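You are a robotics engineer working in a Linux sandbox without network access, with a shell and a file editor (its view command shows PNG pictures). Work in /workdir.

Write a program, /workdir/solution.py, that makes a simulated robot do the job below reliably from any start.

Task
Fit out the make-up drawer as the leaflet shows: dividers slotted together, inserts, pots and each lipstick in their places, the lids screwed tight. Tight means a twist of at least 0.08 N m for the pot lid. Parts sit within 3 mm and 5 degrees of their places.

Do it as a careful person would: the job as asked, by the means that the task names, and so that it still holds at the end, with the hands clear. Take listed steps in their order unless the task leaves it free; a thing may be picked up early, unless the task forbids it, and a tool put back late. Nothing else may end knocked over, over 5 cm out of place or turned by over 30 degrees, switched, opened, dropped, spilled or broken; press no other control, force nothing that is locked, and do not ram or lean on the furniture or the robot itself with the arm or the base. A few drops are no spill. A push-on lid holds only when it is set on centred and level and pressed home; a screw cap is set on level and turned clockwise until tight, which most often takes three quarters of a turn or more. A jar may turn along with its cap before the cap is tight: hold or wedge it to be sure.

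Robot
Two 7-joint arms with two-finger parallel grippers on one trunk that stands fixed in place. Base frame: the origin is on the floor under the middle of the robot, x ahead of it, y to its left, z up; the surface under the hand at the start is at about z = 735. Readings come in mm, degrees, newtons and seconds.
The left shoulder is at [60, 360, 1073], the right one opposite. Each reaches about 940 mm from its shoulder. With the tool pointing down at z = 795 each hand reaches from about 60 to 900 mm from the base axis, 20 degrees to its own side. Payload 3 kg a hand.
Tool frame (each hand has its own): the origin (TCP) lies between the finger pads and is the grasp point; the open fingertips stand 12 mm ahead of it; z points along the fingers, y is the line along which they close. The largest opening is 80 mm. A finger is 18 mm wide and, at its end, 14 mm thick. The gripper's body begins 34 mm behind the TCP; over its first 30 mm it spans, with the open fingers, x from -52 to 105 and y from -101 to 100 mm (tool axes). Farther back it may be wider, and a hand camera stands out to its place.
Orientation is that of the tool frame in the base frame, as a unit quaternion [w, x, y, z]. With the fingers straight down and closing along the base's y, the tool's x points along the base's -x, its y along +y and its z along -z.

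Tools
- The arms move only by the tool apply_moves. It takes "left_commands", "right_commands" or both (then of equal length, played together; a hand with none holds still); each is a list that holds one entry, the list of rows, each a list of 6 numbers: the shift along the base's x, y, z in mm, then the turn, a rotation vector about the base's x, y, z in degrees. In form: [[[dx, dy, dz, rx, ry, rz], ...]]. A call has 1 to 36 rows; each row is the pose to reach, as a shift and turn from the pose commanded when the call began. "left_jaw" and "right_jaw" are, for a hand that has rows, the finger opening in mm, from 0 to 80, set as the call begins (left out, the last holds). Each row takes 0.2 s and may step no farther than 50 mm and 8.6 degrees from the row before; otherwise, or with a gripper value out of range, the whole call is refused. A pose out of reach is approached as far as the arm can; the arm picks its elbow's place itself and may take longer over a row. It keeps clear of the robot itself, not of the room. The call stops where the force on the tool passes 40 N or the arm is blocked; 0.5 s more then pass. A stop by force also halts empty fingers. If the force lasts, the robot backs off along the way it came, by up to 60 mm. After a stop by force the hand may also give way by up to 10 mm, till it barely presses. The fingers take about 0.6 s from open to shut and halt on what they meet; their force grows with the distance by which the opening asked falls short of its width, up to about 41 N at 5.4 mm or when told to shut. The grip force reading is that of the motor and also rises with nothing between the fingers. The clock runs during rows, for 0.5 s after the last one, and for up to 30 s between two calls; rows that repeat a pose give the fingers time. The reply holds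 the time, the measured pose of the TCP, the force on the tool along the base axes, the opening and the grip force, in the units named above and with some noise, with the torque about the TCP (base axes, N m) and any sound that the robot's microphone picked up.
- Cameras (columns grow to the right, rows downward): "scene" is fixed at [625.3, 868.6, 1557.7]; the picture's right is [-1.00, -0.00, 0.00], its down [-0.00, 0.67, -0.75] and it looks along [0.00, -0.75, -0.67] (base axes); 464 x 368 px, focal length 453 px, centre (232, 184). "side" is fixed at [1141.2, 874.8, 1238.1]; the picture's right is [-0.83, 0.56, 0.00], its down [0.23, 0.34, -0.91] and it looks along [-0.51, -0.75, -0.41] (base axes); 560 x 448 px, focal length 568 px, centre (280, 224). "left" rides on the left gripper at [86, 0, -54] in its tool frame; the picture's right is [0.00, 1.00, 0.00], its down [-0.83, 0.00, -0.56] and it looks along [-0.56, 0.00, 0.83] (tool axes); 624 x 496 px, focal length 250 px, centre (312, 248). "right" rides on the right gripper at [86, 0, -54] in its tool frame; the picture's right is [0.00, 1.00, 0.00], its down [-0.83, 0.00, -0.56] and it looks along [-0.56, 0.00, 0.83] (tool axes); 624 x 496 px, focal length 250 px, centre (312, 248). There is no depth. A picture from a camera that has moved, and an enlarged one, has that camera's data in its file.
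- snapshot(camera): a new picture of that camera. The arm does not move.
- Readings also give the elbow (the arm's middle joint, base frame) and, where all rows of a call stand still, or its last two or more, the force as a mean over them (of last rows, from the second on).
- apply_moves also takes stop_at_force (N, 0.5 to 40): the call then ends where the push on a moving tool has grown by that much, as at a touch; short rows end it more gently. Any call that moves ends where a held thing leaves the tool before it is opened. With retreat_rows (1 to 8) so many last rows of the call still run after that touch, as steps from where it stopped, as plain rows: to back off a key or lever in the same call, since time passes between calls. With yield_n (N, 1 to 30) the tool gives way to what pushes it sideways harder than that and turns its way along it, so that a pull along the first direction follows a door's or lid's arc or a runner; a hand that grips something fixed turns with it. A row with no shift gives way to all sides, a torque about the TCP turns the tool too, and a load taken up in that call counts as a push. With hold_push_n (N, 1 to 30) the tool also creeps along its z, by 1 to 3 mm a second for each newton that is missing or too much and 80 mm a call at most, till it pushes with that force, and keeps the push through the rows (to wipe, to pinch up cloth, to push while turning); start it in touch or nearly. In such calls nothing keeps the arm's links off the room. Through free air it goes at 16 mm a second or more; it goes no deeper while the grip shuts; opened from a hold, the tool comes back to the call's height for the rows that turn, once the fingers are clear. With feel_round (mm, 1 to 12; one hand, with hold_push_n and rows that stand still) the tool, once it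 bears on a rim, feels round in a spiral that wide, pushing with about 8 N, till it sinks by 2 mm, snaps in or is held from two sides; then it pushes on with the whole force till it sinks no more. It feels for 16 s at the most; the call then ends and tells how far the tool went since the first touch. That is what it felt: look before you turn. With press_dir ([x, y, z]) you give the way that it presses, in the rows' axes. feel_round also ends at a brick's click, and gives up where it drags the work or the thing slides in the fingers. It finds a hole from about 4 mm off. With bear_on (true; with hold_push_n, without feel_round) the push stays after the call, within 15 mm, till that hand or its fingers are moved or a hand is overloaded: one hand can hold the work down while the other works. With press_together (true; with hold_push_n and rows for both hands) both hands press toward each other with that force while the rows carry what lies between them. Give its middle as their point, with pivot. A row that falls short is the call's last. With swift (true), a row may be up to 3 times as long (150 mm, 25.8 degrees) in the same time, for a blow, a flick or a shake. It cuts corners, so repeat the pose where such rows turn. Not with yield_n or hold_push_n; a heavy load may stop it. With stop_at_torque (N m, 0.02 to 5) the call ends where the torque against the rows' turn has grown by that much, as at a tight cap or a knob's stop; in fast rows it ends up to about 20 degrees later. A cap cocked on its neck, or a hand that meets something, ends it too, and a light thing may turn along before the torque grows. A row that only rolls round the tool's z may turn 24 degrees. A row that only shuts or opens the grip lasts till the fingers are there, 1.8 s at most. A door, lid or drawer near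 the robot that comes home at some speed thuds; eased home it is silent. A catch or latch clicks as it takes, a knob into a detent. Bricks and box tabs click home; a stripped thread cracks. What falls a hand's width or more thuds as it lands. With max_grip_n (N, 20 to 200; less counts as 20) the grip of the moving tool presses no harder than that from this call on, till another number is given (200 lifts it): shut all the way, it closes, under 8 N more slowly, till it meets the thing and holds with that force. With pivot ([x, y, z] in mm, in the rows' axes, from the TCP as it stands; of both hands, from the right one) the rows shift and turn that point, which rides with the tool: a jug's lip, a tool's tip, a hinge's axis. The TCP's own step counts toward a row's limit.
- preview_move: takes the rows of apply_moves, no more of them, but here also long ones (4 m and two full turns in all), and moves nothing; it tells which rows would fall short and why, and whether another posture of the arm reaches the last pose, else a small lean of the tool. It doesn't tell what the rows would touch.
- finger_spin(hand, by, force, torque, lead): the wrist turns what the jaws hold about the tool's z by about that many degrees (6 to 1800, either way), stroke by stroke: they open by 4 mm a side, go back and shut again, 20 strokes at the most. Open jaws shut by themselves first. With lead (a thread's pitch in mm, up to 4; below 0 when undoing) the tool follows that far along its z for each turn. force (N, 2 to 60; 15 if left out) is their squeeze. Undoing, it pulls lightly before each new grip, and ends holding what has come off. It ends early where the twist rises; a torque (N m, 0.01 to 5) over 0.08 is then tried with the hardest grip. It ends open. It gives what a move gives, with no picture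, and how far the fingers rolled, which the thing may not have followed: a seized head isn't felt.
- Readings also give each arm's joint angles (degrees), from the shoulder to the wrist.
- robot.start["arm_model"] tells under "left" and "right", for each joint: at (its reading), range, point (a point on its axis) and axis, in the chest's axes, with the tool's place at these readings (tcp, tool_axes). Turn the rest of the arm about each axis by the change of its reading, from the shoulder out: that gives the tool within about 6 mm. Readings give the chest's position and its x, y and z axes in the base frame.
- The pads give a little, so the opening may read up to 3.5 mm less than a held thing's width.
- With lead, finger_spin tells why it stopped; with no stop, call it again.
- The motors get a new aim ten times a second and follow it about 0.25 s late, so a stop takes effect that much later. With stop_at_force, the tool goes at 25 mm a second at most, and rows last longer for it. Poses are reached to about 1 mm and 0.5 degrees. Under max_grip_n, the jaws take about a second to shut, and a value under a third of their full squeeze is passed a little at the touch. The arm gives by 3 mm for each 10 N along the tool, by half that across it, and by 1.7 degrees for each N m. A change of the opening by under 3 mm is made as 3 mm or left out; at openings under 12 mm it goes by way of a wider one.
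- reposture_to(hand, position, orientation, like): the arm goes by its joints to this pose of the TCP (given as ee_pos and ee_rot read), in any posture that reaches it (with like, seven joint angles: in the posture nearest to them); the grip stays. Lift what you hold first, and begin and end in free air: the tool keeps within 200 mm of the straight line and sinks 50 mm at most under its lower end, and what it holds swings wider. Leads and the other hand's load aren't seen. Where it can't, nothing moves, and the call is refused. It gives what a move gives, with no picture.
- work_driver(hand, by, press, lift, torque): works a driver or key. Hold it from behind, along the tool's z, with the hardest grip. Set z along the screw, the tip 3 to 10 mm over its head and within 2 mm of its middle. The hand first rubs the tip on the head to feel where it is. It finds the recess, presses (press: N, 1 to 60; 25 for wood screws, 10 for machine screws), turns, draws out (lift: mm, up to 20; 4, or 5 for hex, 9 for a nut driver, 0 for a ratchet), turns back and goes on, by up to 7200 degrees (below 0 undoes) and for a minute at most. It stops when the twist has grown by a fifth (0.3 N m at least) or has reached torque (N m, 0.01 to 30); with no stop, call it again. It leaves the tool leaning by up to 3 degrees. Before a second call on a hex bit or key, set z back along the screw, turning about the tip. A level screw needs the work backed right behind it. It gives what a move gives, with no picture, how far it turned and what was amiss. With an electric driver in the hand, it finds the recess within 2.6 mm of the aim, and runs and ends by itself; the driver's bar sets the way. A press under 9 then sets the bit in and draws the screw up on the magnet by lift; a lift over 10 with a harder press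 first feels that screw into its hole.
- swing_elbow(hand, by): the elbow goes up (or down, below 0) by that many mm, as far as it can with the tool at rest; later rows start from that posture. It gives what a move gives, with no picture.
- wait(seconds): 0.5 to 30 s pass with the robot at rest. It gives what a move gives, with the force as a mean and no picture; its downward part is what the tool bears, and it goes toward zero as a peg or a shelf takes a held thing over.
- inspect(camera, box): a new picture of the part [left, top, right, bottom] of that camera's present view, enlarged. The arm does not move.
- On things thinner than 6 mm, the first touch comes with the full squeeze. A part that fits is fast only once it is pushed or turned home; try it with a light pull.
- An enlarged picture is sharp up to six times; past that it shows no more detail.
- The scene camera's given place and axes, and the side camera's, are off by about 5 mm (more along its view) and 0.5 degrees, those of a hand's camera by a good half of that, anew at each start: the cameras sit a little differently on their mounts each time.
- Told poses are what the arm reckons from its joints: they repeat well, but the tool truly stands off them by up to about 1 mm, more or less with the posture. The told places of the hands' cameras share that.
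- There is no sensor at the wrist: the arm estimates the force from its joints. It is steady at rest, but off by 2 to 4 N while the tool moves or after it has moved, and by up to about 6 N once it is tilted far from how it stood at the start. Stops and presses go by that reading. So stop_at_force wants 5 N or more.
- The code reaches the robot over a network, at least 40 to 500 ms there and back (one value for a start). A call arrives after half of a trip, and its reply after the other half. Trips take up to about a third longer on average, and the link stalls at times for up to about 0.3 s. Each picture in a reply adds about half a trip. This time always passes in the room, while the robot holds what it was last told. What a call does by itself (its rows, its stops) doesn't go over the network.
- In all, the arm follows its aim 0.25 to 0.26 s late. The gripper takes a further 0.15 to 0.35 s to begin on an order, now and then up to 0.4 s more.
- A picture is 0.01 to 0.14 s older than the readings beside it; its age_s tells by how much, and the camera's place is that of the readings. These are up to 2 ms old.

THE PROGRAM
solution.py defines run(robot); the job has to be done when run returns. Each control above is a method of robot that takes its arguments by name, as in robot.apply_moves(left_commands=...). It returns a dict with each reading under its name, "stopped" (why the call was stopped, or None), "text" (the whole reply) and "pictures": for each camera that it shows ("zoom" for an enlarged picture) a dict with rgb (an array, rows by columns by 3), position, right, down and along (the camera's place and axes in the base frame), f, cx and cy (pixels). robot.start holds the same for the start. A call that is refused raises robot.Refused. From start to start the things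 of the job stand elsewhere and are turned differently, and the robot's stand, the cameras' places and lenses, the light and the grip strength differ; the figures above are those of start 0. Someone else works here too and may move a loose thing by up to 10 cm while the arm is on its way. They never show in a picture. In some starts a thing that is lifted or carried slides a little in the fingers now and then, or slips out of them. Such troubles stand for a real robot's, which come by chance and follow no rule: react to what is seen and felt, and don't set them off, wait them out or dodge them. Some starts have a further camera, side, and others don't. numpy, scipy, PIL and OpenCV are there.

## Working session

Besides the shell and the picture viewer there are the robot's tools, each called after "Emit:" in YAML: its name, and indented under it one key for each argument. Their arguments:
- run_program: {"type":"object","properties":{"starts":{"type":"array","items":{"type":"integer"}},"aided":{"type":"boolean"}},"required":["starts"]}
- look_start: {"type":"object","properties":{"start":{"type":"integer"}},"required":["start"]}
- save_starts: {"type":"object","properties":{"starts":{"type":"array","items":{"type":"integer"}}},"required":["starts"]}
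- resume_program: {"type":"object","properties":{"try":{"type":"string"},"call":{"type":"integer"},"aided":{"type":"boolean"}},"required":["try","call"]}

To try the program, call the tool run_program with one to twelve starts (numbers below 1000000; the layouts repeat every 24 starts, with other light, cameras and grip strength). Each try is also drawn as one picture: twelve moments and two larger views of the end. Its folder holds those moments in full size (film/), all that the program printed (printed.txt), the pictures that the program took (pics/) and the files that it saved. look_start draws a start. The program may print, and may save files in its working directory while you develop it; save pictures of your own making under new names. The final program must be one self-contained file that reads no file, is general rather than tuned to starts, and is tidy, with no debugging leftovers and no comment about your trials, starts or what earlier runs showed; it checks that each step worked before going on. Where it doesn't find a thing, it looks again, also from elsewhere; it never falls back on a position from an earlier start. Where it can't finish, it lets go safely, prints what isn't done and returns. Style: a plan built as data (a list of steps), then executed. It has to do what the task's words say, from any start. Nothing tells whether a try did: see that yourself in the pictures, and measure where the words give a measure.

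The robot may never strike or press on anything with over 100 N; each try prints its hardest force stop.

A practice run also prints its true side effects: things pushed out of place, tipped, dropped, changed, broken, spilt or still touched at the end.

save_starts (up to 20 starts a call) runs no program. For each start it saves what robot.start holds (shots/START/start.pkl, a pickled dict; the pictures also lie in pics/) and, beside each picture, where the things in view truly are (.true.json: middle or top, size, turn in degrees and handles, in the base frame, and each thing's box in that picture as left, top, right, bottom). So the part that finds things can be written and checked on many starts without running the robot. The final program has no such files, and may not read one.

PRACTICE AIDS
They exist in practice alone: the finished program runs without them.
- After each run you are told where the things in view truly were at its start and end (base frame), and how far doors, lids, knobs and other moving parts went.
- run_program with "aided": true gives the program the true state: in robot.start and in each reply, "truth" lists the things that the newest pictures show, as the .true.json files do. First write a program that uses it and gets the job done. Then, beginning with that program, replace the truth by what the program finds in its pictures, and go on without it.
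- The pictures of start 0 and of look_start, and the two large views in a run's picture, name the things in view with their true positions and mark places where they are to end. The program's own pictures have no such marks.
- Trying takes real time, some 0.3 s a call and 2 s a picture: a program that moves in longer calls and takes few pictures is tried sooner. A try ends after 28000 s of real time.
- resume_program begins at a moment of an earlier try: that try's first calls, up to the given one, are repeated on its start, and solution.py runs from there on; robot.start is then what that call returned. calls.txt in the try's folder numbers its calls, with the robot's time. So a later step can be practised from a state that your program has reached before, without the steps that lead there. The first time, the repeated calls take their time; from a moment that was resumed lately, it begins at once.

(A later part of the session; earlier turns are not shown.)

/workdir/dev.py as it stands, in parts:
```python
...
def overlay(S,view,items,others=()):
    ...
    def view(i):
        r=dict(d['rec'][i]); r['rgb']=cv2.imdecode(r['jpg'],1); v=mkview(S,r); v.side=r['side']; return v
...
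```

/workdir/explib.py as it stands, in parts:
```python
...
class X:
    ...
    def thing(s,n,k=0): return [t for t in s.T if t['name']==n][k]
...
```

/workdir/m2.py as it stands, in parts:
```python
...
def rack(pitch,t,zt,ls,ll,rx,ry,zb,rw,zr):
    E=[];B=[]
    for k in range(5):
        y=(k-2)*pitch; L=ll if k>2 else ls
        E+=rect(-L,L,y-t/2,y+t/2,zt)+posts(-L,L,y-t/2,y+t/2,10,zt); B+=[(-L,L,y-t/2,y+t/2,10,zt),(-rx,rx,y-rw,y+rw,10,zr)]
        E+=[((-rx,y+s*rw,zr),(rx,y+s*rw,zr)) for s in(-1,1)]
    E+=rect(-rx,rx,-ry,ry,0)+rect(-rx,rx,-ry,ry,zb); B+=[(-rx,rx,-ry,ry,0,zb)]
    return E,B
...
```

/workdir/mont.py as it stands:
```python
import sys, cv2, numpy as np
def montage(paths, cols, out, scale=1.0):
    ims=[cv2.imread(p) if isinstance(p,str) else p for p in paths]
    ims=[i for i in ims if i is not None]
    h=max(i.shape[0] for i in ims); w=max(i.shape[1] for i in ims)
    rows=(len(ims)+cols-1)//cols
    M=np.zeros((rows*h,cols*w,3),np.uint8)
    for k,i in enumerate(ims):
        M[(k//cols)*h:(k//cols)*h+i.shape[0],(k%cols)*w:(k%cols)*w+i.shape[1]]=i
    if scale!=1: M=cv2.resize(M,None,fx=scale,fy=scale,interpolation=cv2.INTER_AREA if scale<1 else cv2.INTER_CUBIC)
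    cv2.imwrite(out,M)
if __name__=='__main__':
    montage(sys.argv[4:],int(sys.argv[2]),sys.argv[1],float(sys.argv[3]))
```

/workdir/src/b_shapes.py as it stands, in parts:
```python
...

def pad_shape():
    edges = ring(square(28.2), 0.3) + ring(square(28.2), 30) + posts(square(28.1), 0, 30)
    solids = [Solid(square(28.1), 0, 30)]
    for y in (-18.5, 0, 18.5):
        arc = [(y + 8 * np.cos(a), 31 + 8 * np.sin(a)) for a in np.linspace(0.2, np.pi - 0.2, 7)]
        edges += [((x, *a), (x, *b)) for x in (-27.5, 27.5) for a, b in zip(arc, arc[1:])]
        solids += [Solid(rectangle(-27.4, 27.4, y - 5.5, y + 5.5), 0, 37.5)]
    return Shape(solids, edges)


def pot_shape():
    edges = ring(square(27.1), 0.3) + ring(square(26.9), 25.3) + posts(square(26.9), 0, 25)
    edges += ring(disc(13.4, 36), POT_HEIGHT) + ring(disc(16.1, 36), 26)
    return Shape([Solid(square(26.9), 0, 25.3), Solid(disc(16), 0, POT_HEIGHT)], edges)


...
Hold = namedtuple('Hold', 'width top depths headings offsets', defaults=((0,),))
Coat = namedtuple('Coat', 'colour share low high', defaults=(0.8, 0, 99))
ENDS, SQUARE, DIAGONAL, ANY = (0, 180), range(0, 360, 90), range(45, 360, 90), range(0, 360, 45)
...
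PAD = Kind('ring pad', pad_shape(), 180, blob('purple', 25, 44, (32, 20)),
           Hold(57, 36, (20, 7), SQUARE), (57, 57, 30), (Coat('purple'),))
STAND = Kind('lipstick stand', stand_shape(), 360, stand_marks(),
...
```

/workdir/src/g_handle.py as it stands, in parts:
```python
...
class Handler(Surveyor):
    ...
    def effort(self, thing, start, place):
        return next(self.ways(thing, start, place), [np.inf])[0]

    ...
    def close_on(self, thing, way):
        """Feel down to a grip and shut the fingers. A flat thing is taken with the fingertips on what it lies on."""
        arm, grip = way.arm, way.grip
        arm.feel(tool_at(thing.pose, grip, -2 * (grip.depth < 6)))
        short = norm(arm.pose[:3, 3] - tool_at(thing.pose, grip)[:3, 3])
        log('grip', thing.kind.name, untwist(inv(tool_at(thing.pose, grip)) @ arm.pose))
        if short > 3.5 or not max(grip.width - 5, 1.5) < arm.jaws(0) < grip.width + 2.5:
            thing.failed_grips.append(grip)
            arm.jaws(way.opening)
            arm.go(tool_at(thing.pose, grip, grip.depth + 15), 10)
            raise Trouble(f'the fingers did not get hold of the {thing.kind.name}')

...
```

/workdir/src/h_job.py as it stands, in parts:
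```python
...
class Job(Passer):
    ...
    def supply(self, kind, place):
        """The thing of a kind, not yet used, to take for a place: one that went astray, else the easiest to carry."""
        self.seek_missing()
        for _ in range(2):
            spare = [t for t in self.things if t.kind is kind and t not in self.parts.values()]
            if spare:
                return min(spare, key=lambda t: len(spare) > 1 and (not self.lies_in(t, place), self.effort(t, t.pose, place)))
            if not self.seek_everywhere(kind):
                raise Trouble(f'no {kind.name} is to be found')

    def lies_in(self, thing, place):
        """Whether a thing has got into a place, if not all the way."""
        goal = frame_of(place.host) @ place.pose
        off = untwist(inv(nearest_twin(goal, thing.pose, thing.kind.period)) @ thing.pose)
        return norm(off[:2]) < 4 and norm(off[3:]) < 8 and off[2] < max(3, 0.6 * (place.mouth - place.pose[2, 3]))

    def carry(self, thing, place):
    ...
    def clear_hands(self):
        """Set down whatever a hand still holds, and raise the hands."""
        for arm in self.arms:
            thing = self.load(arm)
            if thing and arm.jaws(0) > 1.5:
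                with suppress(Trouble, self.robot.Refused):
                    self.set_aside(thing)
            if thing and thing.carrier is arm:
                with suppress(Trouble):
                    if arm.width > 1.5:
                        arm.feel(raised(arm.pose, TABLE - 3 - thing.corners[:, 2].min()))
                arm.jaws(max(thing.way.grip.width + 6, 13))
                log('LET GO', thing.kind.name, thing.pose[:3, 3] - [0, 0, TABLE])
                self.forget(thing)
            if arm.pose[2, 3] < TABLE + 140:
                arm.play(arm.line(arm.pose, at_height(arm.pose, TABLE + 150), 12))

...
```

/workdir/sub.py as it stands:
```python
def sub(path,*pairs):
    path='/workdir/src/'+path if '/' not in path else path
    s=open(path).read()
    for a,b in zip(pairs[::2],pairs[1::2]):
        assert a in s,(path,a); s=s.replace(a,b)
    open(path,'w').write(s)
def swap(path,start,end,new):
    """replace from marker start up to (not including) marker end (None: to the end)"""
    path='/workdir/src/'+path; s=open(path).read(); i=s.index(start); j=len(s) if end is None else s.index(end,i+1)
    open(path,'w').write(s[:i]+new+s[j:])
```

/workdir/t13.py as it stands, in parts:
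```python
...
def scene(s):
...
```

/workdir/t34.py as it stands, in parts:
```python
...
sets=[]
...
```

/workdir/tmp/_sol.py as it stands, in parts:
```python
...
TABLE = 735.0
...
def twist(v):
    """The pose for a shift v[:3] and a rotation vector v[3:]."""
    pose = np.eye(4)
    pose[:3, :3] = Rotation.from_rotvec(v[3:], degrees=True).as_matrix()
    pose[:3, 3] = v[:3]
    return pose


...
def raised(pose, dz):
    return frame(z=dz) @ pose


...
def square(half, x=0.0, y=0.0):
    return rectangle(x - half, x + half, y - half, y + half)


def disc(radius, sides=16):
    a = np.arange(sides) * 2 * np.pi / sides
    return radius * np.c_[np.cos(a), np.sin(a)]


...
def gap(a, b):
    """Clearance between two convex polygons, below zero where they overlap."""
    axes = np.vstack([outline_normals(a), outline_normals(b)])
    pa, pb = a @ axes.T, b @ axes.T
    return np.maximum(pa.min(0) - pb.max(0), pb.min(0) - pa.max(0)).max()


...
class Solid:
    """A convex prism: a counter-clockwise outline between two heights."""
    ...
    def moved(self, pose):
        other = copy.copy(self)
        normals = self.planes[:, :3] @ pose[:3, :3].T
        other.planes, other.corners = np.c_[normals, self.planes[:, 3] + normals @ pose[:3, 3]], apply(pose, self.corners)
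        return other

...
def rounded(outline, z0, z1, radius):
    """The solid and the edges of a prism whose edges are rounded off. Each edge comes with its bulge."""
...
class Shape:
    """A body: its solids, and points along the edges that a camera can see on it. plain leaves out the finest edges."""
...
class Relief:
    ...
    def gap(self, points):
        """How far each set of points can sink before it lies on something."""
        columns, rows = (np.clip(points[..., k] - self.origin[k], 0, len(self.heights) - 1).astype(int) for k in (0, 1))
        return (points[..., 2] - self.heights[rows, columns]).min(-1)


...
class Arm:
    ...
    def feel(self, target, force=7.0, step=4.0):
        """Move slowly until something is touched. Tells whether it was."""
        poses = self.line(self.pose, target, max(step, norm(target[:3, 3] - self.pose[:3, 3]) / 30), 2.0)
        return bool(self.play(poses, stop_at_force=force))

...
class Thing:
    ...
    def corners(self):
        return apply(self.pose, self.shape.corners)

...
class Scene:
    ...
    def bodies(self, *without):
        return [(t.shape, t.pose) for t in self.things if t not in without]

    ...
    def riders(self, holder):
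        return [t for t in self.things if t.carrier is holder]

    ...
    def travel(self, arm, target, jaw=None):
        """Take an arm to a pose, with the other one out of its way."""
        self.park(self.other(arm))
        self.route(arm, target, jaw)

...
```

```bash
cd /workdir; cat t34.py; cat t28.py; cat dev.py show.py sub.py
```

```text
from dev import *; S=load(); from _sol import *
def pad(r=8.5,z0=31,pitch=18.5,L=27.5,top=30,half=28.2,rb=1.5,ch=2):
    body,edges=rounded(square(half),0,top,rb)
    solids=[body]
    for y in (-pitch,0,pitch):
        for x,ra in ((L,r-ch),(L-ch,r)):
            arc=[(y+ra*np.cos(a),z0+ra*np.sin(a)) for a in np.linspace(0.3,np.pi-0.3,7)]
            edges+=[((s*x,*a),(s*x,*b)) for s in (-1,1) for a,b in zip(arc,arc[1:])]
        edges+=[((2-L,y+s*r,z0),(L-2,y+s*r,z0),(0,s*r,0)) for s in (-1,1)]
        solids.append(Solid(disc(r,12),ch-L,L-ch).moved(twist([0,y,z0,0,90,0])))
    return Shape(solids,edges)
sets=[]
for run in ('041_start26','037_start32'):
    d,view,scene=load_rec(S,run); c7=d['marks']['s7'][0]; c8=d['marks']['s8'][0]
    idx=[i for i,r in enumerate(d['rec']) if c7<r['call']<=c8]
    sc=scene(idx[2]); t=[t for t in sc.things if t.kind is S.PAD][0]
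    V=[]
    for i in range(22,idx[3]):
        v=view(i); s2=scene(i); t2=[t for t in s2.things if t.kind is S.PAD]
        if t2 and t2[0].carrier is None and v.shows(t.corners,s2.bodies(t2[0])).all() and norm(v.eye-t.pose[:3,3])<260 and not any(isinstance(x.carrier,Arm) for x in s2.things): V.append((i,v))
    print(run,[i for i,v in V]); sets.append(([v for i,v in V],t.pose,sc.bodies(t),[1,1,0,0,0,2]))
    sc=scene(idx[-1]); t=[t for t in sc.things if t.kind is S.PAD][0]; sets.append(([view(i) for i in idx[-2:]],t.pose,sc.bodies(t),[1,1,0,0,0,2]))
    sc=scene(idx[5]); t=[t for t in sc.things if t.kind is S.PAD][0]; sets.append(([view(i) for i in idx[3:5]],t.pose,sc.bodies(t),[1,1,.3,0,0,2]))
def ev(p,show=False):
    sh=pad(**p); F=[fit(sh,P,V,np.multiply(sg,2),[4,4,0,0,0,3],others=B) for V,P,B,sg in sets]
    if show:
        from mont import montage
        for f,s in zip(F,sets): print(untwist(inv(s[1])@f.pose),f[1:])
        montage([overlay(S,s[0][-1],[(sh,f.pose)],s[2]) for f,s in zip(F,sets)],3,'tmp/a.png',1)
    return np.mean([f.score for f in F])
p=dict(r=8.7,z0=31.3,pitch=18.3,L=27.5,top=32,half=28.5,rb=1.5,ch=2); best=ev(p); print(best)
for step in (.5,.25):
  for it in range(2):
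    for k in [k for k in p if k!='half']:
        for s in (-step,step):
            q=dict(p); q[k]+=s
            if q['rb']>2.9 or q['rb']<.3: continue
            e=ev(q)
            if e>best: best,p=e,q
  print(p,best)
ev(p,True)
from dev import *; S=load(); import time
from mont import montage
d,view,scene=load_rec(S,sys.argv[1]); K={k.name:k for k in vars(S).values() if isinstance(k,S.Kind)}
ims=[]; only=list(map(int,sys.argv[2:])); extra=[]
for k,(name,where,tilt,c,idx) in enumerate(d['marks']['drops']):
    if only and k not in only: continue
    V=[view(i) for i in idx]; sc=scene(idx[0]); t0=time.time()
    sc.things=[t for t in sc.things if not (t.kind is K[name] and np.linalg.norm(t.pose[:2,3]-c[:2])<3)]
    B=sc.bodies()+extra
    f=S.Hunt(K[name],V,B,c,130).locate([]); sh=K[name].shape
    print(k,name,'score %.2f n %d'%f[1:],'tilt %.0f lean %.1f'%(S.tilt_of(f.pose),np.linalg.norm(S.lean_of(f.pose))),'mid',S.apply(f.pose,sh.middle).round(),'low %.1f'%(S.apply(f.pose,sh.corners)[:,2].min()-735),round(time.time()-t0,1))
    for v in (V if only else V[1:2]):
        im=overlay(S,v,[(sh,f.pose)],B); cv2.putText(im,f'{k} {name}',(5,24),0,.9,(0,255,255),2); ims.append(im)
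    if f.score>.5: extra.append((sh,f.pose))
montage(ims,3 if only else 4,'/workdir/tmp/a.png',1 if only else 0.75)
import glob,sys,pickle,os
def load(upto='z'):
    src=''.join(open(f).read() for f in sorted(glob.glob('/workdir/src/*.py')) if os.path.basename(f)[0]<=upto)
    open('/workdir/tmp/_sol.py','w').write(src)
    sys.path.insert(0,'/workdir/tmp'); import _sol; return _sol
import numpy as np, cv2
np.set_printoptions(precision=2,suppress=True,linewidth=200)
def overlay(S,view,items,others=()):
    im=np.ascontiguousarray(view.rgb[...,::-1]).copy()
    for shape,pose in items:
        pr=S.Probe(view,shape,pose,1.0,others)
        if not pr.count: continue
        m,ok=pr.peaks(1.0)
        for uv,mm,o,sc in zip(pr.uv,m,ok,pr.scale):
            cv2.circle(im,tuple((uv*16).round().astype(int)),12,(0,255,0) if o and abs(mm/sc)<np.hypot(.45,.5/sc) else (0,0,255),-1,cv2.LINE_AA,4)
    return im
def load_views(S,path):
    out=[]
    for d in pickle.load(open(path,'rb')):
        T=d['told']; v=S.View(dict(rgb=d['rgb'],position=T[:3,3],right=T[:3,0],down=T[:3,1],along=T[:3,2],f=d['f'],cx=d['centre'][0]+.5,cy=d['centre'][1]+.5)); v.blockers=[(S.hand_shape(d['width']),d['tool'])]
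        v.side=d['side']; out.append(v)
    return out
def calib(S,V,s,quiet=True):
    D=S.spot_drawer(S.View(pickle.load(open(f'/workdir/shots/{s%24}/start.pkl','rb'))['pictures']['scene'])).pose
    D=S.levelled(D,735)
    for side in ('left','right'):
        W=[v for v in V if v.side==side]
        if not W: continue
        f,m=S.calibrate(W,D)
        if not quiet: print(s,side,len(W),f.pose[:3,3],round(S.yaw_of(f.pose),2),round(f.score,2),S.untwist(m))
        D=f.pose; w=S.white_of(W,D)
        for v in W: v.white=w
    return D
def mkview(S,d):
    T=d['told']; v=S.View(dict(rgb=d['rgb'],position=T[:3,3],right=T[:3,0],down=T[:3,1],along=T[:3,2],f=d['f'],cx=d['centre'][0]+.5,cy=d['centre'][1]+.5),None,d['white'])
    v.pose=d['pose']; v.blockers=[(S.hand_shape(d['width']),d['tool'])]; v.tool=d['tool']; return v
def load_survey(S,path):
    d=pickle.load(open(path,'rb')); return [mkview(S,x) for x in d['views']],d['drawer'],d['leaflet']
def load_rec(S,run):
    ns=S.__dict__
    if 'restore' not in ns:
        cwd=os.getcwd(); os.chdir('/workdir/tmp'); exec(open('/workdir/x_dev.py').read(),ns); os.chdir(cwd)
        ns['log']=lambda *a: print(*[np.round(x,2) if isinstance(x,(np.ndarray,float)) else x for x in a])
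    d=pickle.load(open(f'/workdir/runs/{run}/rec.pkl','rb'))
    def view(i):
        r=dict(d['rec'][i]); r['rgb']=cv2.imdecode(r['jpg'],1); v=mkview(S,r); v.side=r['side']; return v
    def scene(i):
        st=d['rec'][i]['state'] if isinstance(i,int) else d['marks'][i][1]
        return S.restore(getattr(S,'Job',S.Handler),None,st)
    return d,view,scene
def draw(S,sc,v,names=None):
    im=np.ascontiguousarray(v.rgb[...,::-1]).copy()
    for t in sc.things:
        if names and not any(n in t.kind.name for n in names): continue
        pr=S.Probe(v,t.shape,t.pose,1.0,sc.bodies(t))
        if not pr.count: continue
        m,ok=pr.peaks(1.0)
        for uv,mm,o,s_ in zip(pr.uv,m,ok,pr.scale):
            cv2.circle(im,tuple((uv*16).round().astype(int)),14,(0,255,0) if o and abs(mm/s_)<np.hypot(.45,.5/s_) else (0,0,255),-1,cv2.LINE_AA,4)
    return im
"""show.py run scale names i j k ... : pictures i with the state known at that picture"""
from dev import *; S=load()
from mont import montage
run,scale,names=sys.argv[1],float(sys.argv[2]),sys.argv[3]
d,view,scene=load_rec(S,run)
ims=[]
for a in sys.argv[4:]:
    i=int(a); v=view(i); im=draw(S,scene(i),v,None if names=='all' else names.split(',')); cv2.putText(im,a,(5,20),0,.7,(0,255,255),2); ims.append(im)
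montage(ims,2 if len(ims)<5 else 3,'/workdir/tmp/a.png',scale)
def sub(path,*pairs):
    path='/workdir/src/'+path if '/' not in path else path
    s=open(path).read()
    for a,b in zip(pairs[::2],pairs[1::2]):
        assert a in s,(path,a); s=s.replace(a,b)
    open(path,'w').write(s)
def swap(path,start,end,new):
    """replace from marker start up to (not including) marker end (None: to the end)"""
    path='/workdir/src/'+path; s=open(path).read(); i=s.index(start); j=len(s) if end is None else s.index(end,i+1)
    open(path,'w').write(s[:i]+new+s[j:])
```

```bash
cd /workdir; python3 - <<'E'
s=open('t34.py').read()
s=s.replace("    sc=scene(idx[5]); t=[t for t in sc.things if t.kind is S.PAD][0]; sets.append(([view(i) for i in idx[3:5]],t.pose,sc.bodies(t),[1,1,.3,0,0,2]))\n","")
s=s.replace("p=dict(r=8.7,z0=31.3,pitch=18.3,L=27.5,top=32,half=28.5,rb=1.5,ch=2)","p=dict(r=8.8,z0=32,pitch=18.4,L=27.5,top=32.5,half=28.5,rb=1.5,ch=2)")
s=s.replace("montage([overlay(S,s[0][-1],[(sh,f.pose)],s[2]) for f,s in zip(F,sets)],3,","montage([overlay(S,s[0][-1],[(sh,f.pose)],s[2]) for f,s in zip(F,sets)],2,")
open('t34.py','w').write(s)
E
time python3 t34.py
```

```text
041_start26 [131, 141, 142, 143]
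037_start32 [95, 109, 110, 111]
0.6957712134140425
{'r': 9.3, 'z0': 32, 'pitch': 18.4, 'L': 27.5, 'top': 32.5, 'half': 28.5, 'rb': 1.5, 'ch': 2} 0.8049191625211549
{'r': 9.3, 'z0': 32, 'pitch': 18.4, 'L': 27.5, 'top': 32.25, 'half': 28.5, 'rb': 1.5, 'ch': 2} 0.8060533790674846
[-0.13  1.4  -0.   -0.    0.    0.29] (np.float64(0.7827225130890052), 1146)
[-0.66 -0.72 -0.    0.   -0.   -0.14] (np.float64(0.773109243697479), 476)
[ 0.11  0.41  0.   -0.    0.   -0.06] (np.float64(0.841000807102502), 1239)
[-1.47  0.31  0.   -0.    0.    0.96] (np.float64(0.8273809523809523), 504)
real	0m16.350s
user	0m31.410s
sys	0m0.287s
```

View /workdir/tmp/a.png

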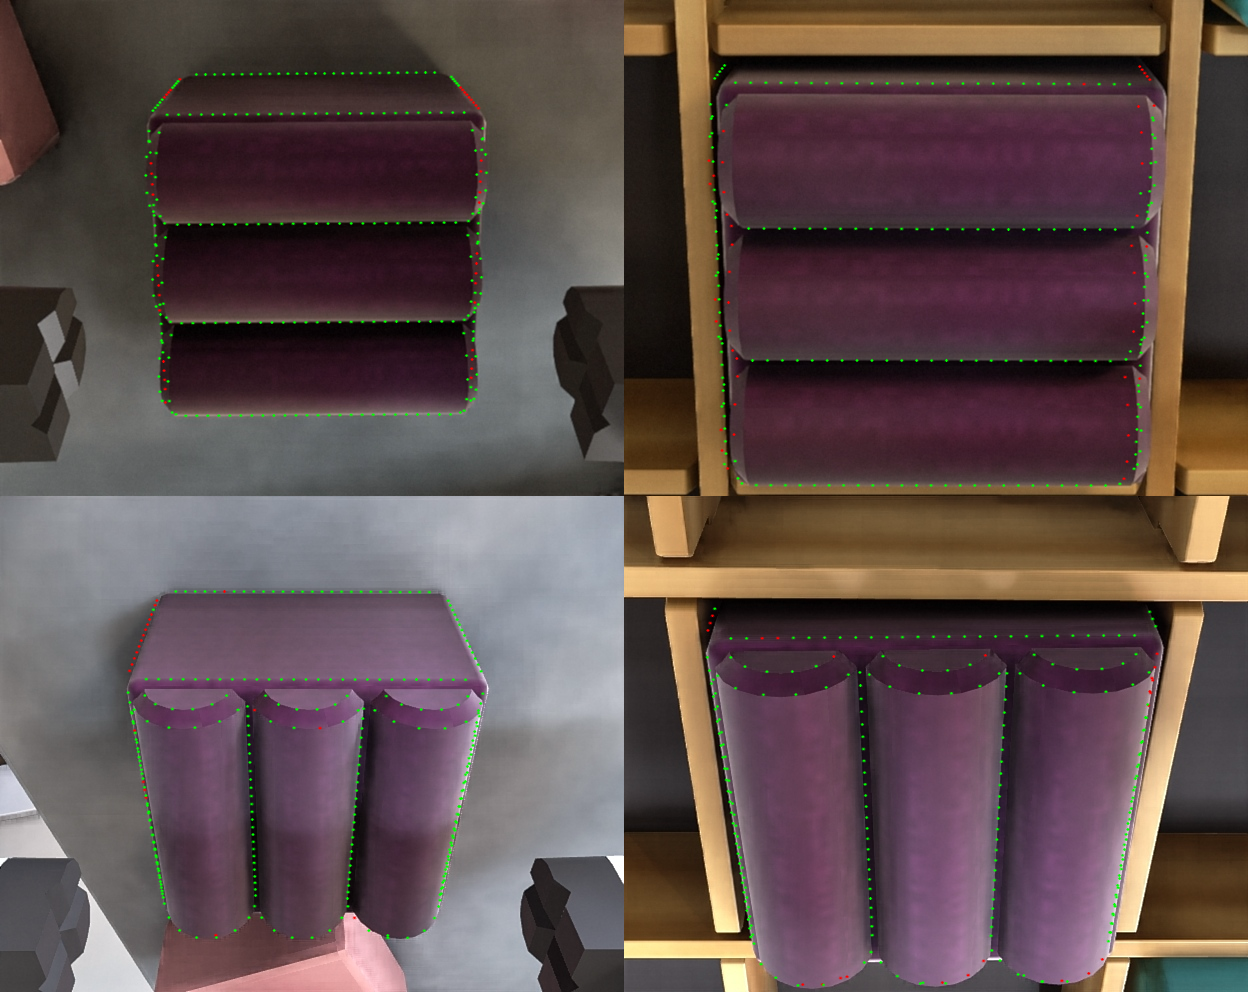

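```bash
cd /workdir; python3 - <<'E'
from sub import *
swap('b_shapes.py','def pad_shape','def pot_shape','''def pad_shape():
    body, edges = rounded(square(28.5), 0, 32.2, 1.5)
    solids, angles = [body], np.linspace(0.3, np.pi - 0.3, 7)
    for y, side in itertools.product((-18.4, 0, 18.4), (-1, 1)):
        for x, radius in ((27.5, 7.2), (25.5, 9.2)):
            arc = [(side * x, y + radius * np.cos(a), 32 + radius * np.sin(a)) for a in angles]
            edges += zip(arc, arc[1:])
        edges.append(((-25.5, y + 9.2 * side, 32), (25.5, y + 9.2 * side, 32), (0, 9.2 * side, 0)))
    solids += [Solid(disc(9.2, 12), -25.5, 25.5).moved(twist([0, y, 32, 0, 90, 0])) for y in (-18.4, 0, 18.4)]
    return Shape(solids, edges)


''')
sub('b_shapes.py',"Hold(57, 36, (20, 7), SQUARE), (57, 57, 30), (Coat('purple'),))","Hold(57, 36, (20, 7), SQUARE), (57, 57, 32), (Coat('purple'),))")
E
time python3 t28.py 039_start32 12
```

```text
12 ring pad score 0.72 n 969 tilt 19 lean 19.0 mid [684. -36. 775.] low 8.8 8.3
real	0m8.817s
user	0m15.361s
sys	0m0.263s
```

View /workdir/tmp/a.png

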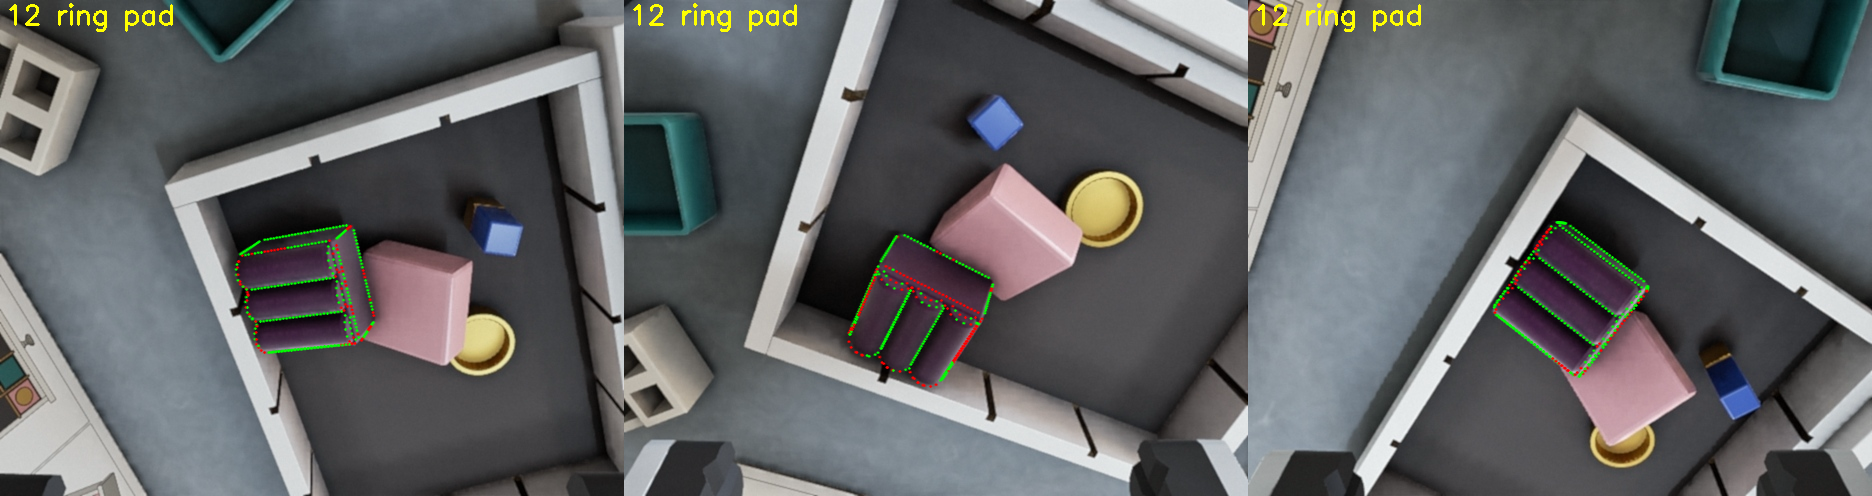

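```bash
cd /workdir; cp -r src tmp/src_v6; python3 - <<'E'
from sub import *
sub('h_job.py','''                return min(spare, key=lambda t: len(spare) > 1 and (not self.lies_in(t, place), self.effort(t, t.pose, place)))
''','''                return min(spare, key=lambda t: len(spare) > 1 and (
                    not self.lies_in(t, place), len(t.failed_grips) // 2, not self.in_the_way(t), self.effort(t, t.pose, place)))
''','''        """The thing of a kind, not yet used, to take for a place: one that went astray, else the easiest to carry."""''',
'''        """The thing of a kind, not yet used, to take for a place: one that is in the way, else the easiest to carry."""''',
'''    def lies_in(self, thing, place):''','''    def in_the_way(self, thing):
        """Whether a loose thing lies in the drawer or on the rack."""
        return thing.carrier is None and any(gap(thing.outline, t.outline) < 0 for t in (self.drawer, self.rack, *self.riders(self.rack)))

    def lies_in(self, thing, place):''',
'''                with suppress(Trouble):
                    if arm.width > 1.5:
                        arm.feel(raised(arm.pose, TABLE - 3 - thing.corners[:, 2].min()))
''','''                with suppress(Trouble, self.robot.Refused):
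                    if arm.width > 1.5 and thing.origin[0] is arm:
                        self.travel(arm, raised(thing.origin[1], 25))
                    if arm.width > 1.5:
                        arm.feel(raised(arm.pose, TABLE - 3 - thing.corners[:, 2].min()))
''')
sub('g_handle.py','''            thing.failed_grips.append(grip)
''','''            thing.failed_grips, thing.views = thing.failed_grips + [grip], []
''')
E
python3 mk.py x_dev.py x_run.py; sed -i 's/G.get(.TRIES.,5)/G.get("TRIES",8)/' x_run.py; python3 mk.py x_dev.py x_run.py
```

```text
2230 lines
2230 lines
```

Emit:
run_program:
  starts: [15,16,17,18]

```text
start 15: the program ran to its end; ended at 1790 s after 1217 calls; force stops 0; side effects: none; picture: runs/045_start15/film.png
truly, at the start (base frame, mm): make-up drawer middle [689.0, 32.0, 769.0], turned -128.0 degrees; long divider middle [902.0, 310.0, 759.0], turned -52.0 degrees; long divider middle [874.0, 288.0, 759.0], turned -52.0 degrees; short divider middle [846.0, 267.0, 759.0], turned -52.0 degrees; short divider middle [819.0, 245.0, 759.0], turned -52.0 degrees; short divider middle [791.0, 224.0, 759.0], turned -52.0 degrees; lipstick stand middle [705.0, -227.0, 755.0], turned -146.0 degrees; ring pad middle [529.0, -114.0, 755.0], turned -138.0 degrees; pin caddy middle [570.0, -209.0, 754.0], turned -163.0 degrees; red lipstick middle [383.0, 59.0, 760.0], turned 155.0 degrees; orange lipstick middle [421.0, -12.0, 760.0], turned -3.0 degrees; black lipstick middle [380.0, 6.0, 760.0], turned 82.0 degrees; blue lipstick middle [459.0, 98.0, 760.0], turned 67.0 degrees; square pot middle [306.0, -30.0, 753.0], turned 102.0 degrees; square pot middle [418.0, -98.0, 753.0], turned -149.0 degrees; square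 pot middle [469.0, -167.0, 753.0], turned -146.0 degrees
truly, at the end (base frame, mm): make-up drawer middle [694.0, 33.0, 769.0], turned -129.0 degrees; long divider middle [686.0, 39.0, 755.0], turned -129.0 degrees; long divider middle [736.0, 0.0, 755.0], turned -129.0 degrees; short divider middle [671.0, -30.0, 755.0], turned -39.0 degrees; short divider middle [751.0, 69.0, 755.0], turned -39.0 degrees; short divider middle [711.0, 20.0, 755.0], turned -38.0 degrees; lipstick stand middle [781.0, 4.0, 761.0], turned -130.0 degrees; ring pad middle [691.0, -6.0, 761.0], turned -129.0 degrees; pin caddy middle [679.0, 84.0, 760.0], turned -128.0 degrees; red lipstick middle [780.0, 23.0, 772.0], turned 140.0 degrees; orange lipstick middle [761.0, 3.0, 772.0], turned 50.0 degrees; black lipstick middle [800.0, 5.0, 778.0], turned 140.0 degrees; blue lipstick middle [783.0, -14.0, 778.0], turned 50.0 degrees; square pot middle [820.0, 54.0, 759.0], turned 139.0 degrees; square pot middle [719.0, 134.0, 759.0], turned -130.0 degrees; square pot middle [600.0, -16.0, 759.0], turned -130.0 degrees
lipstick stand: the fingers did not get hold of the lipstick stand
left [] calls 1217 pics 393 time 1087

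start 16: the program ran to its end; ended at 2303 s after 1308 calls; force stops 0; side effects: none; picture: runs/045_start16/film.png
truly, at the start (base frame, mm): make-up drawer middle [704.0, 47.0, 769.0], turned -133.0 degrees; long divider middle [893.0, 328.0, 759.0], turned -40.0 degrees; long divider middle [871.0, 301.0, 759.0], turned -40.0 degrees; short divider middle [848.0, 274.0, 759.0], turned -40.0 degrees; short divider middle [826.0, 248.0, 759.0], turned -40.0 degrees; short divider middle [803.0, 221.0, 759.0], turned -40.0 degrees; lipstick stand middle [621.0, -184.0, 755.0], turned -45.0 degrees; ring pad middle [539.0, -69.0, 755.0], turned -130.0 degrees; pin caddy middle [446.0, -16.0, 754.0], turned 122.0 degrees; red lipstick middle [603.0, 189.0, 760.0], turned -94.0 degrees; orange lipstick middle [481.0, -147.0, 760.0], turned -40.0 degrees; black lipstick middle [378.0, -127.0, 760.0], turned -4.0 degrees; blue lipstick middle [400.0, 36.0, 760.0], turned -83.0 degrees; square pot middle [305.0, -48.0, 753.0], turned -126.0 degrees; square pot middle [521.0, -235.0, 753.0], turned 60.0 degrees; square pot middle [424.0, -182.0, 753.0], turned -138.0 degrees
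truly, at the end (base frame, mm): make-up drawer middle [705.0, 54.0, 769.0], turned -137.0 degrees; long divider middle [699.0, 62.0, 755.0], turned -137.0 degrees; long divider middle [742.0, 15.0, 755.0], turned 43.0 degrees; short divider middle [674.0, -6.0, 755.0], turned -47.0 degrees; short divider middle [720.0, 38.0, 755.0], turned -47.0 degrees; short divider middle [767.0, 82.0, 755.0], turned -47.0 degrees; lipstick stand middle [786.0, 12.0, 761.0], turned -137.0 degrees; ring pad middle [697.0, 17.0, 761.0], turned -137.0 degrees; pin caddy middle [699.0, 106.0, 760.0], turned 133.0 degrees; red lipstick middle [787.0, 31.0, 772.0], turned -137.0 degrees; orange lipstick middle [767.0, 13.0, 772.0], turned -47.0 degrees; black lipstick middle [805.0, 12.0, 778.0], turned 43.0 degrees; blue lipstick middle [785.0, -7.0, 778.0], turned -137.0 degrees; square pot middle [745.0, 150.0, 759.0], turned -48.0 degrees; square pot middle [606.0, 19.0, 759.0], turned 41.0 degrees; square pot middle [832.0, 58.0, 759.0], turned -138.0 degrees
back left pot: not where it was: pot
left [] calls 1308 pics 445 time 1293

start 17: the program ran to its end; ended at 1619 s after 1131 calls; force stops 0; side effects: none; picture: runs/045_start17/film.png
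truly, at the start (base frame, mm): make-up drawer middle [670.0, 76.0, 769.0], turned -134.0 degrees; long divider middle [900.0, 326.0, 759.0], turned -30.0 degrees; long divider middle [882.0, 295.0, 759.0], turned -30.0 degrees; short divider middle [865.0, 265.0, 759.0], turned -30.0 degrees; short divider middle [848.0, 235.0, 759.0], turned -30.0 degrees; short divider middle [831.0, 204.0, 759.0], turned -30.0 degrees; lipstick stand middle [641.0, -328.0, 755.0], turned 55.0 degrees; ring pad middle [547.0, -98.0, 755.0], turned -107.0 degrees; pin caddy middle [478.0, -30.0, 754.0], turned 8.0 degrees; red lipstick middle [702.0, -139.0, 760.0], turned 173.0 degrees; orange lipstick middle [319.0, -128.0, 760.0], turned -53.0 degrees; black lipstick middle [413.0, 23.0, 760.0], turned 44.0 degrees; blue lipstick middle [364.0, 34.0, 760.0], turned -78.0 degrees; square pot middle [342.0, -45.0, 753.0], turned -155.0 degrees; square pot middle [401.0, -118.0, 753.0], turned 44.0 degrees; square pot middle [460.0, -165.0, 753.0], turned -137.0 degrees
truly, at the end (base frame, mm): make-up drawer middle [678.0, 80.0, 769.0], turned -134.0 degrees; long divider middle [671.0, 87.0, 755.0], turned -134.0 degrees; long divider middle [717.0, 43.0, 755.0], turned -134.0 degrees; short divider middle [650.0, 19.0, 755.0], turned -44.0 degrees; short divider middle [694.0, 65.0, 755.0], turned -44.0 degrees; short divider middle [738.0, 110.0, 755.0], turned -44.0 degrees; lipstick stand middle [761.0, 44.0, 761.0], turned -135.0 degrees; ring pad middle [671.0, 43.0, 761.0], turned -134.0 degrees; pin caddy middle [668.0, 132.0, 760.0], turned 46.0 degrees; red lipstick middle [760.0, 63.0, 772.0], turned -135.0 degrees; orange lipstick middle [742.0, 44.0, 772.0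], turned -44.0 degrees; black lipstick middle [781.0, 44.0, 778.0], turned 45.0 degrees; blue lipstick middle [761.0, 25.0, 778.0], turned -45.0 degrees; square pot middle [806.0, 89.0, 759.0], turned -136.0 degrees; square pot middle [714.0, 177.0, 759.0], turned 45.0 degrees; square pot middle [671.0, -48.0, 759.0], turned -136.0 degrees
left [] calls 1131 pics 379 time 1013

start 18: the program ran to its end; ended at 1741 s after 1154 calls; force stops 0; side effects: none; picture: runs/045_start18/film.png
truly, at the start (base frame, mm): make-up drawer middle [535.0, 414.0, 769.0], turned -95.0 degrees; long divider middle [516.0, 789.0, 759.0], turned -3.0 degrees; long divider middle [514.0, 754.0, 759.0], turned -3.0 degrees; short divider middle [512.0, 719.0, 759.0], turned -3.0 degrees; short divider middle [510.0, 684.0, 759.0], turned -3.0 degrees; short divider middle [508.0, 649.0, 759.0], turned -3.0 degrees; lipstick stand middle [618.0, 204.0, 755.0], turned -87.0 degrees; ring pad middle [645.0, 109.0, 755.0], turned 146.0 degrees; pin caddy middle [530.0, 207.0, 754.0], turned -91.0 degrees; red lipstick middle [705.0, 177.0, 760.0], turned 57.0 degrees; orange lipstick middle [376.0, 216.0, 760.0], turned -88.0 degrees; black lipstick middle [345.0, 178.0, 760.0], turned 30.0 degrees; blue lipstick middle [360.0, 52.0, 760.0], turned 129.0 degrees; square pot middle [346.0, 114.0, 753.0], turned -171.0 degrees; square pot middle [427.0, 77.0, 753.0], turned -85.0 degrees; square pot middle [520.0, 116.0, 753.0], turned -68.0 degrees
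truly, at the end (base frame, mm): make-up drawer middle [539.0, 422.0, 769.0], turned -96.0 degrees; long divider middle [592.0, 417.0, 755.0], turned -95.0 degrees; long divider middle [529.0, 423.0, 755.0], turned -96.0 degrees; short divider middle [555.0, 357.0, 755.0], turned -6.0 degrees; short divider middle [560.0, 420.0, 755.0], turned -6.0 degrees; short divider middle [567.0, 483.0, 755.0], turned -6.0 degrees; lipstick stand middle [627.0, 445.0, 761.0], turned -97.0 degrees; ring pad middle [558.0, 388.0, 761.0], turned 84.0 degrees; pin caddy middle [498.0, 457.0, 760.0], turned -96.0 degrees; red lipstick middle [615.0, 460.0, 772.0], turned 83.0 degrees; orange lipstick middle [612.0, 433.0, 772.0], turned -7.0 degrees; black lipstick middle [642.0, 456.0, 778.0], turned 83.0 degrees; blue lipstick middle [639.0, 430.0, 778.0], turned 173.0 degrees; square pot middle [614.0, 318.0, 759.0], turned -97.0 degrees; square pot middle [506.0, 521.0, 759.0], turned -7.0 degrees; square pot middle [633.0, 509.0, 759.0], turned -8.0 degrees
left [] calls 1154 pics 408 time 1052
```

```bash
cd /workdir; ls runs/045_start15 runs/045_start15/film | head -40; cat truth.py | head -30; for s in 15 16 17 18; do echo == $s; grep -E "TROUBLE|SLID|RETRY|UNWIND|LET GO|sought|chain|stopped|TEXT" runs/045_start$s/log.txt | cut -c1-170 | head -20; done
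```

```text
runs/045_start15:
calls.txt
film
film.png
log.txt
pics
printed.txt
rec.pkl
solution.py

runs/045_start15/film:
00_0s.png
01_51s.png
02_116s.png
03_187s.png
04_289s.png
05_442s.png
06_610s.png
07_842s.png
08_1038s.png
09_1278s.png
10_1495s.png
11_1790s.png
import json,glob,numpy as np
def truth(s):
    T={}
    for f in glob.glob(f'/workdir/shots/{s}/pics/*.true.json'):
        for t in json.load(open(f))['things']:
            T[(t['name'],tuple(t['centre']))]=t
    return list(T.values())
== 15
[329/125] TROUBLE lipstick stand the fingers did not get hold of the lipstick stand
[376/143] load SLID [ 0.66 -0.46  0.31 -0.28  0.73  1.12] 0.82 [ 0.93 -0.49  0.42 -0.24  1.65  0.89] 0.91 100 16.4
[437/169] load SLID [ 0.12 -0.26  0.27  0.14  0.72  0.02] 0.77 [ 0.54 -0.27  0.35  0.13  1.8  -0.  ] 0.93 74 16.4
== 16
[340/126] load SLID [-0.11 -0.58  0.16  0.04  0.08 -0.4 ] 0.84 [-0.76 -0.62  0.27  0.06 -0.72 -0.67] 0.93 118 16.2
[416/164] load SLID [ 0.43 -0.62  0.17  0.02  0.35 -0.17] 0.76 [ 0.65 -0.58 -4.12  0.04 -1.77  0.05] 0.93 74 16.5
[419/166] load SLID [-0.17 -0.02 -0.03  0.04  0.06 -0.01] 0.86 [ 0.28 -0.05  4.45 -0.09  3.93 -0.62] 0.96 74 16.5
[425/170] load SLID [-0.25 -0.04  0.12 -0.1  -0.   -0.31] 0.81 [ 0.89  0.03 -4.11  0.02 -0.13  0.06] 0.93 69 16.2
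[428/172] load SLID [ 0.62 -0.    0.88  0.03  0.27 -0.44] 0.74 [-0.38 -0.34  3.71  0.05  2.9  -1.53] 0.99 101 16.2
[430/172] RETRY
[433/174] load SLID [-0.29  0.    0.23 -0.25 -0.59 -1.43] 0.86 [ 0.43 -0.17 -3.66  0.15 -2.05 -0.92] 0.95 111 16.2
[439/178] load SLID [ 0.2  -0.02  0.14 -0.02  0.54  0.11] 0.87 [-0.06  0.07  3.61 -0.32  2.33 -0.89] 0.95 103 16.2
[442/180] load SLID [-0.29  0.07  0.18 -0.06 -0.46 -0.32] 0.85 [ 0.52  0.1  -3.65  0.01 -1.96  0.19] 0.95 93 16.2
[445/182] load SLID [ 0.27 -0.07  0.   -0.01  0.32 -1.05] 0.91 [-0.13 -0.02  3.56 -0.1   2.09 -0.27] 0.99 97 16.2
[450/184] RETRY
[453/186] load SLID [-0.2   0.03  0.13  0.02 -0.36 -0.32] 0.88 [ 0.4  -0.02 -3.65  0.03 -2.41 -0.96] 0.96 113 16.2
[492/202] TROUBLE back left pot not where it was: pot
[503/205] sought pot 0.81 716 tilt 0 lean 0 [75.45 25.22 18.  ] in drawer [289.73 -29.13  17.5 ] in rack [   6.95 -552.11   18.12]
[650/266] RETRY
[660/272] RETRY
[1192/420] host sought [-0.47  0.17 -0.69  0.26  0.09 -0.25] 0.88 543
== 17
[95/30] load SLID [-2.05  0.71  0.05  0.17 -0.1   0.36] 0.74 [-0.55  0.67  1.04  0.16 -5.07  0.33] 0.9 152 3.6
[95/30] RETRY
[107/38] load SLID [-1.23 -0.3   0.03  0.25  0.06 -0.28] 0.86 [-0.14 -0.3   0.26  0.25 -2.51 -0.31] 0.96 276 3.6
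[244/90] load SLID [ 0.06  0.29  0.06  0.13  0.06 -0.07] 0.86 [-0.03  0.28  0.67  0.05  0.09 -0.07] 0.96 218 3.6
[441/172] load SLID [ 0.06  0.23  0.06 -0.2   0.77 -0.11] 0.88 [-0.69  0.3   0.22 -0.29 -0.92  0.01] 0.97 126 16.7
== 18
[101/34] load SLID [-0.95  0.57  0.3   0.18  0.05  0.13] 0.82 [-0.48  0.67  4.28  0.11  2.69  0.14] 0.94 173 3.5
[102/34] RETRY
[117/43] RETRY
[120/45] load SLID [ 0.15  0.38  0.41  0.1  -0.45  0.4 ] 0.69 [ 0.31  0.32 -1.12  0.13 -6.69  0.31] 0.88 323 3.5
[126/48] RETRY
[129/50] load SLID [ 0.75 -0.12 -0.23  0.05 -0.06 -0.02] 0.72 [ 0.26 -0.29 -4.07  0.13 -7.26 -0.23] 0.83 284 3.5
[264/110] load SLID [-1.47  0.42  0.08  0.32  0.03 -0.11] 0.9 [-0.28  0.35 -2.29  0.3   1.44 -0.14] 0.98 239 3.5
[1033/379] host sought [-0.76  0.68 -0.44  0.34 -0.   -0.17] 0.87 296
```

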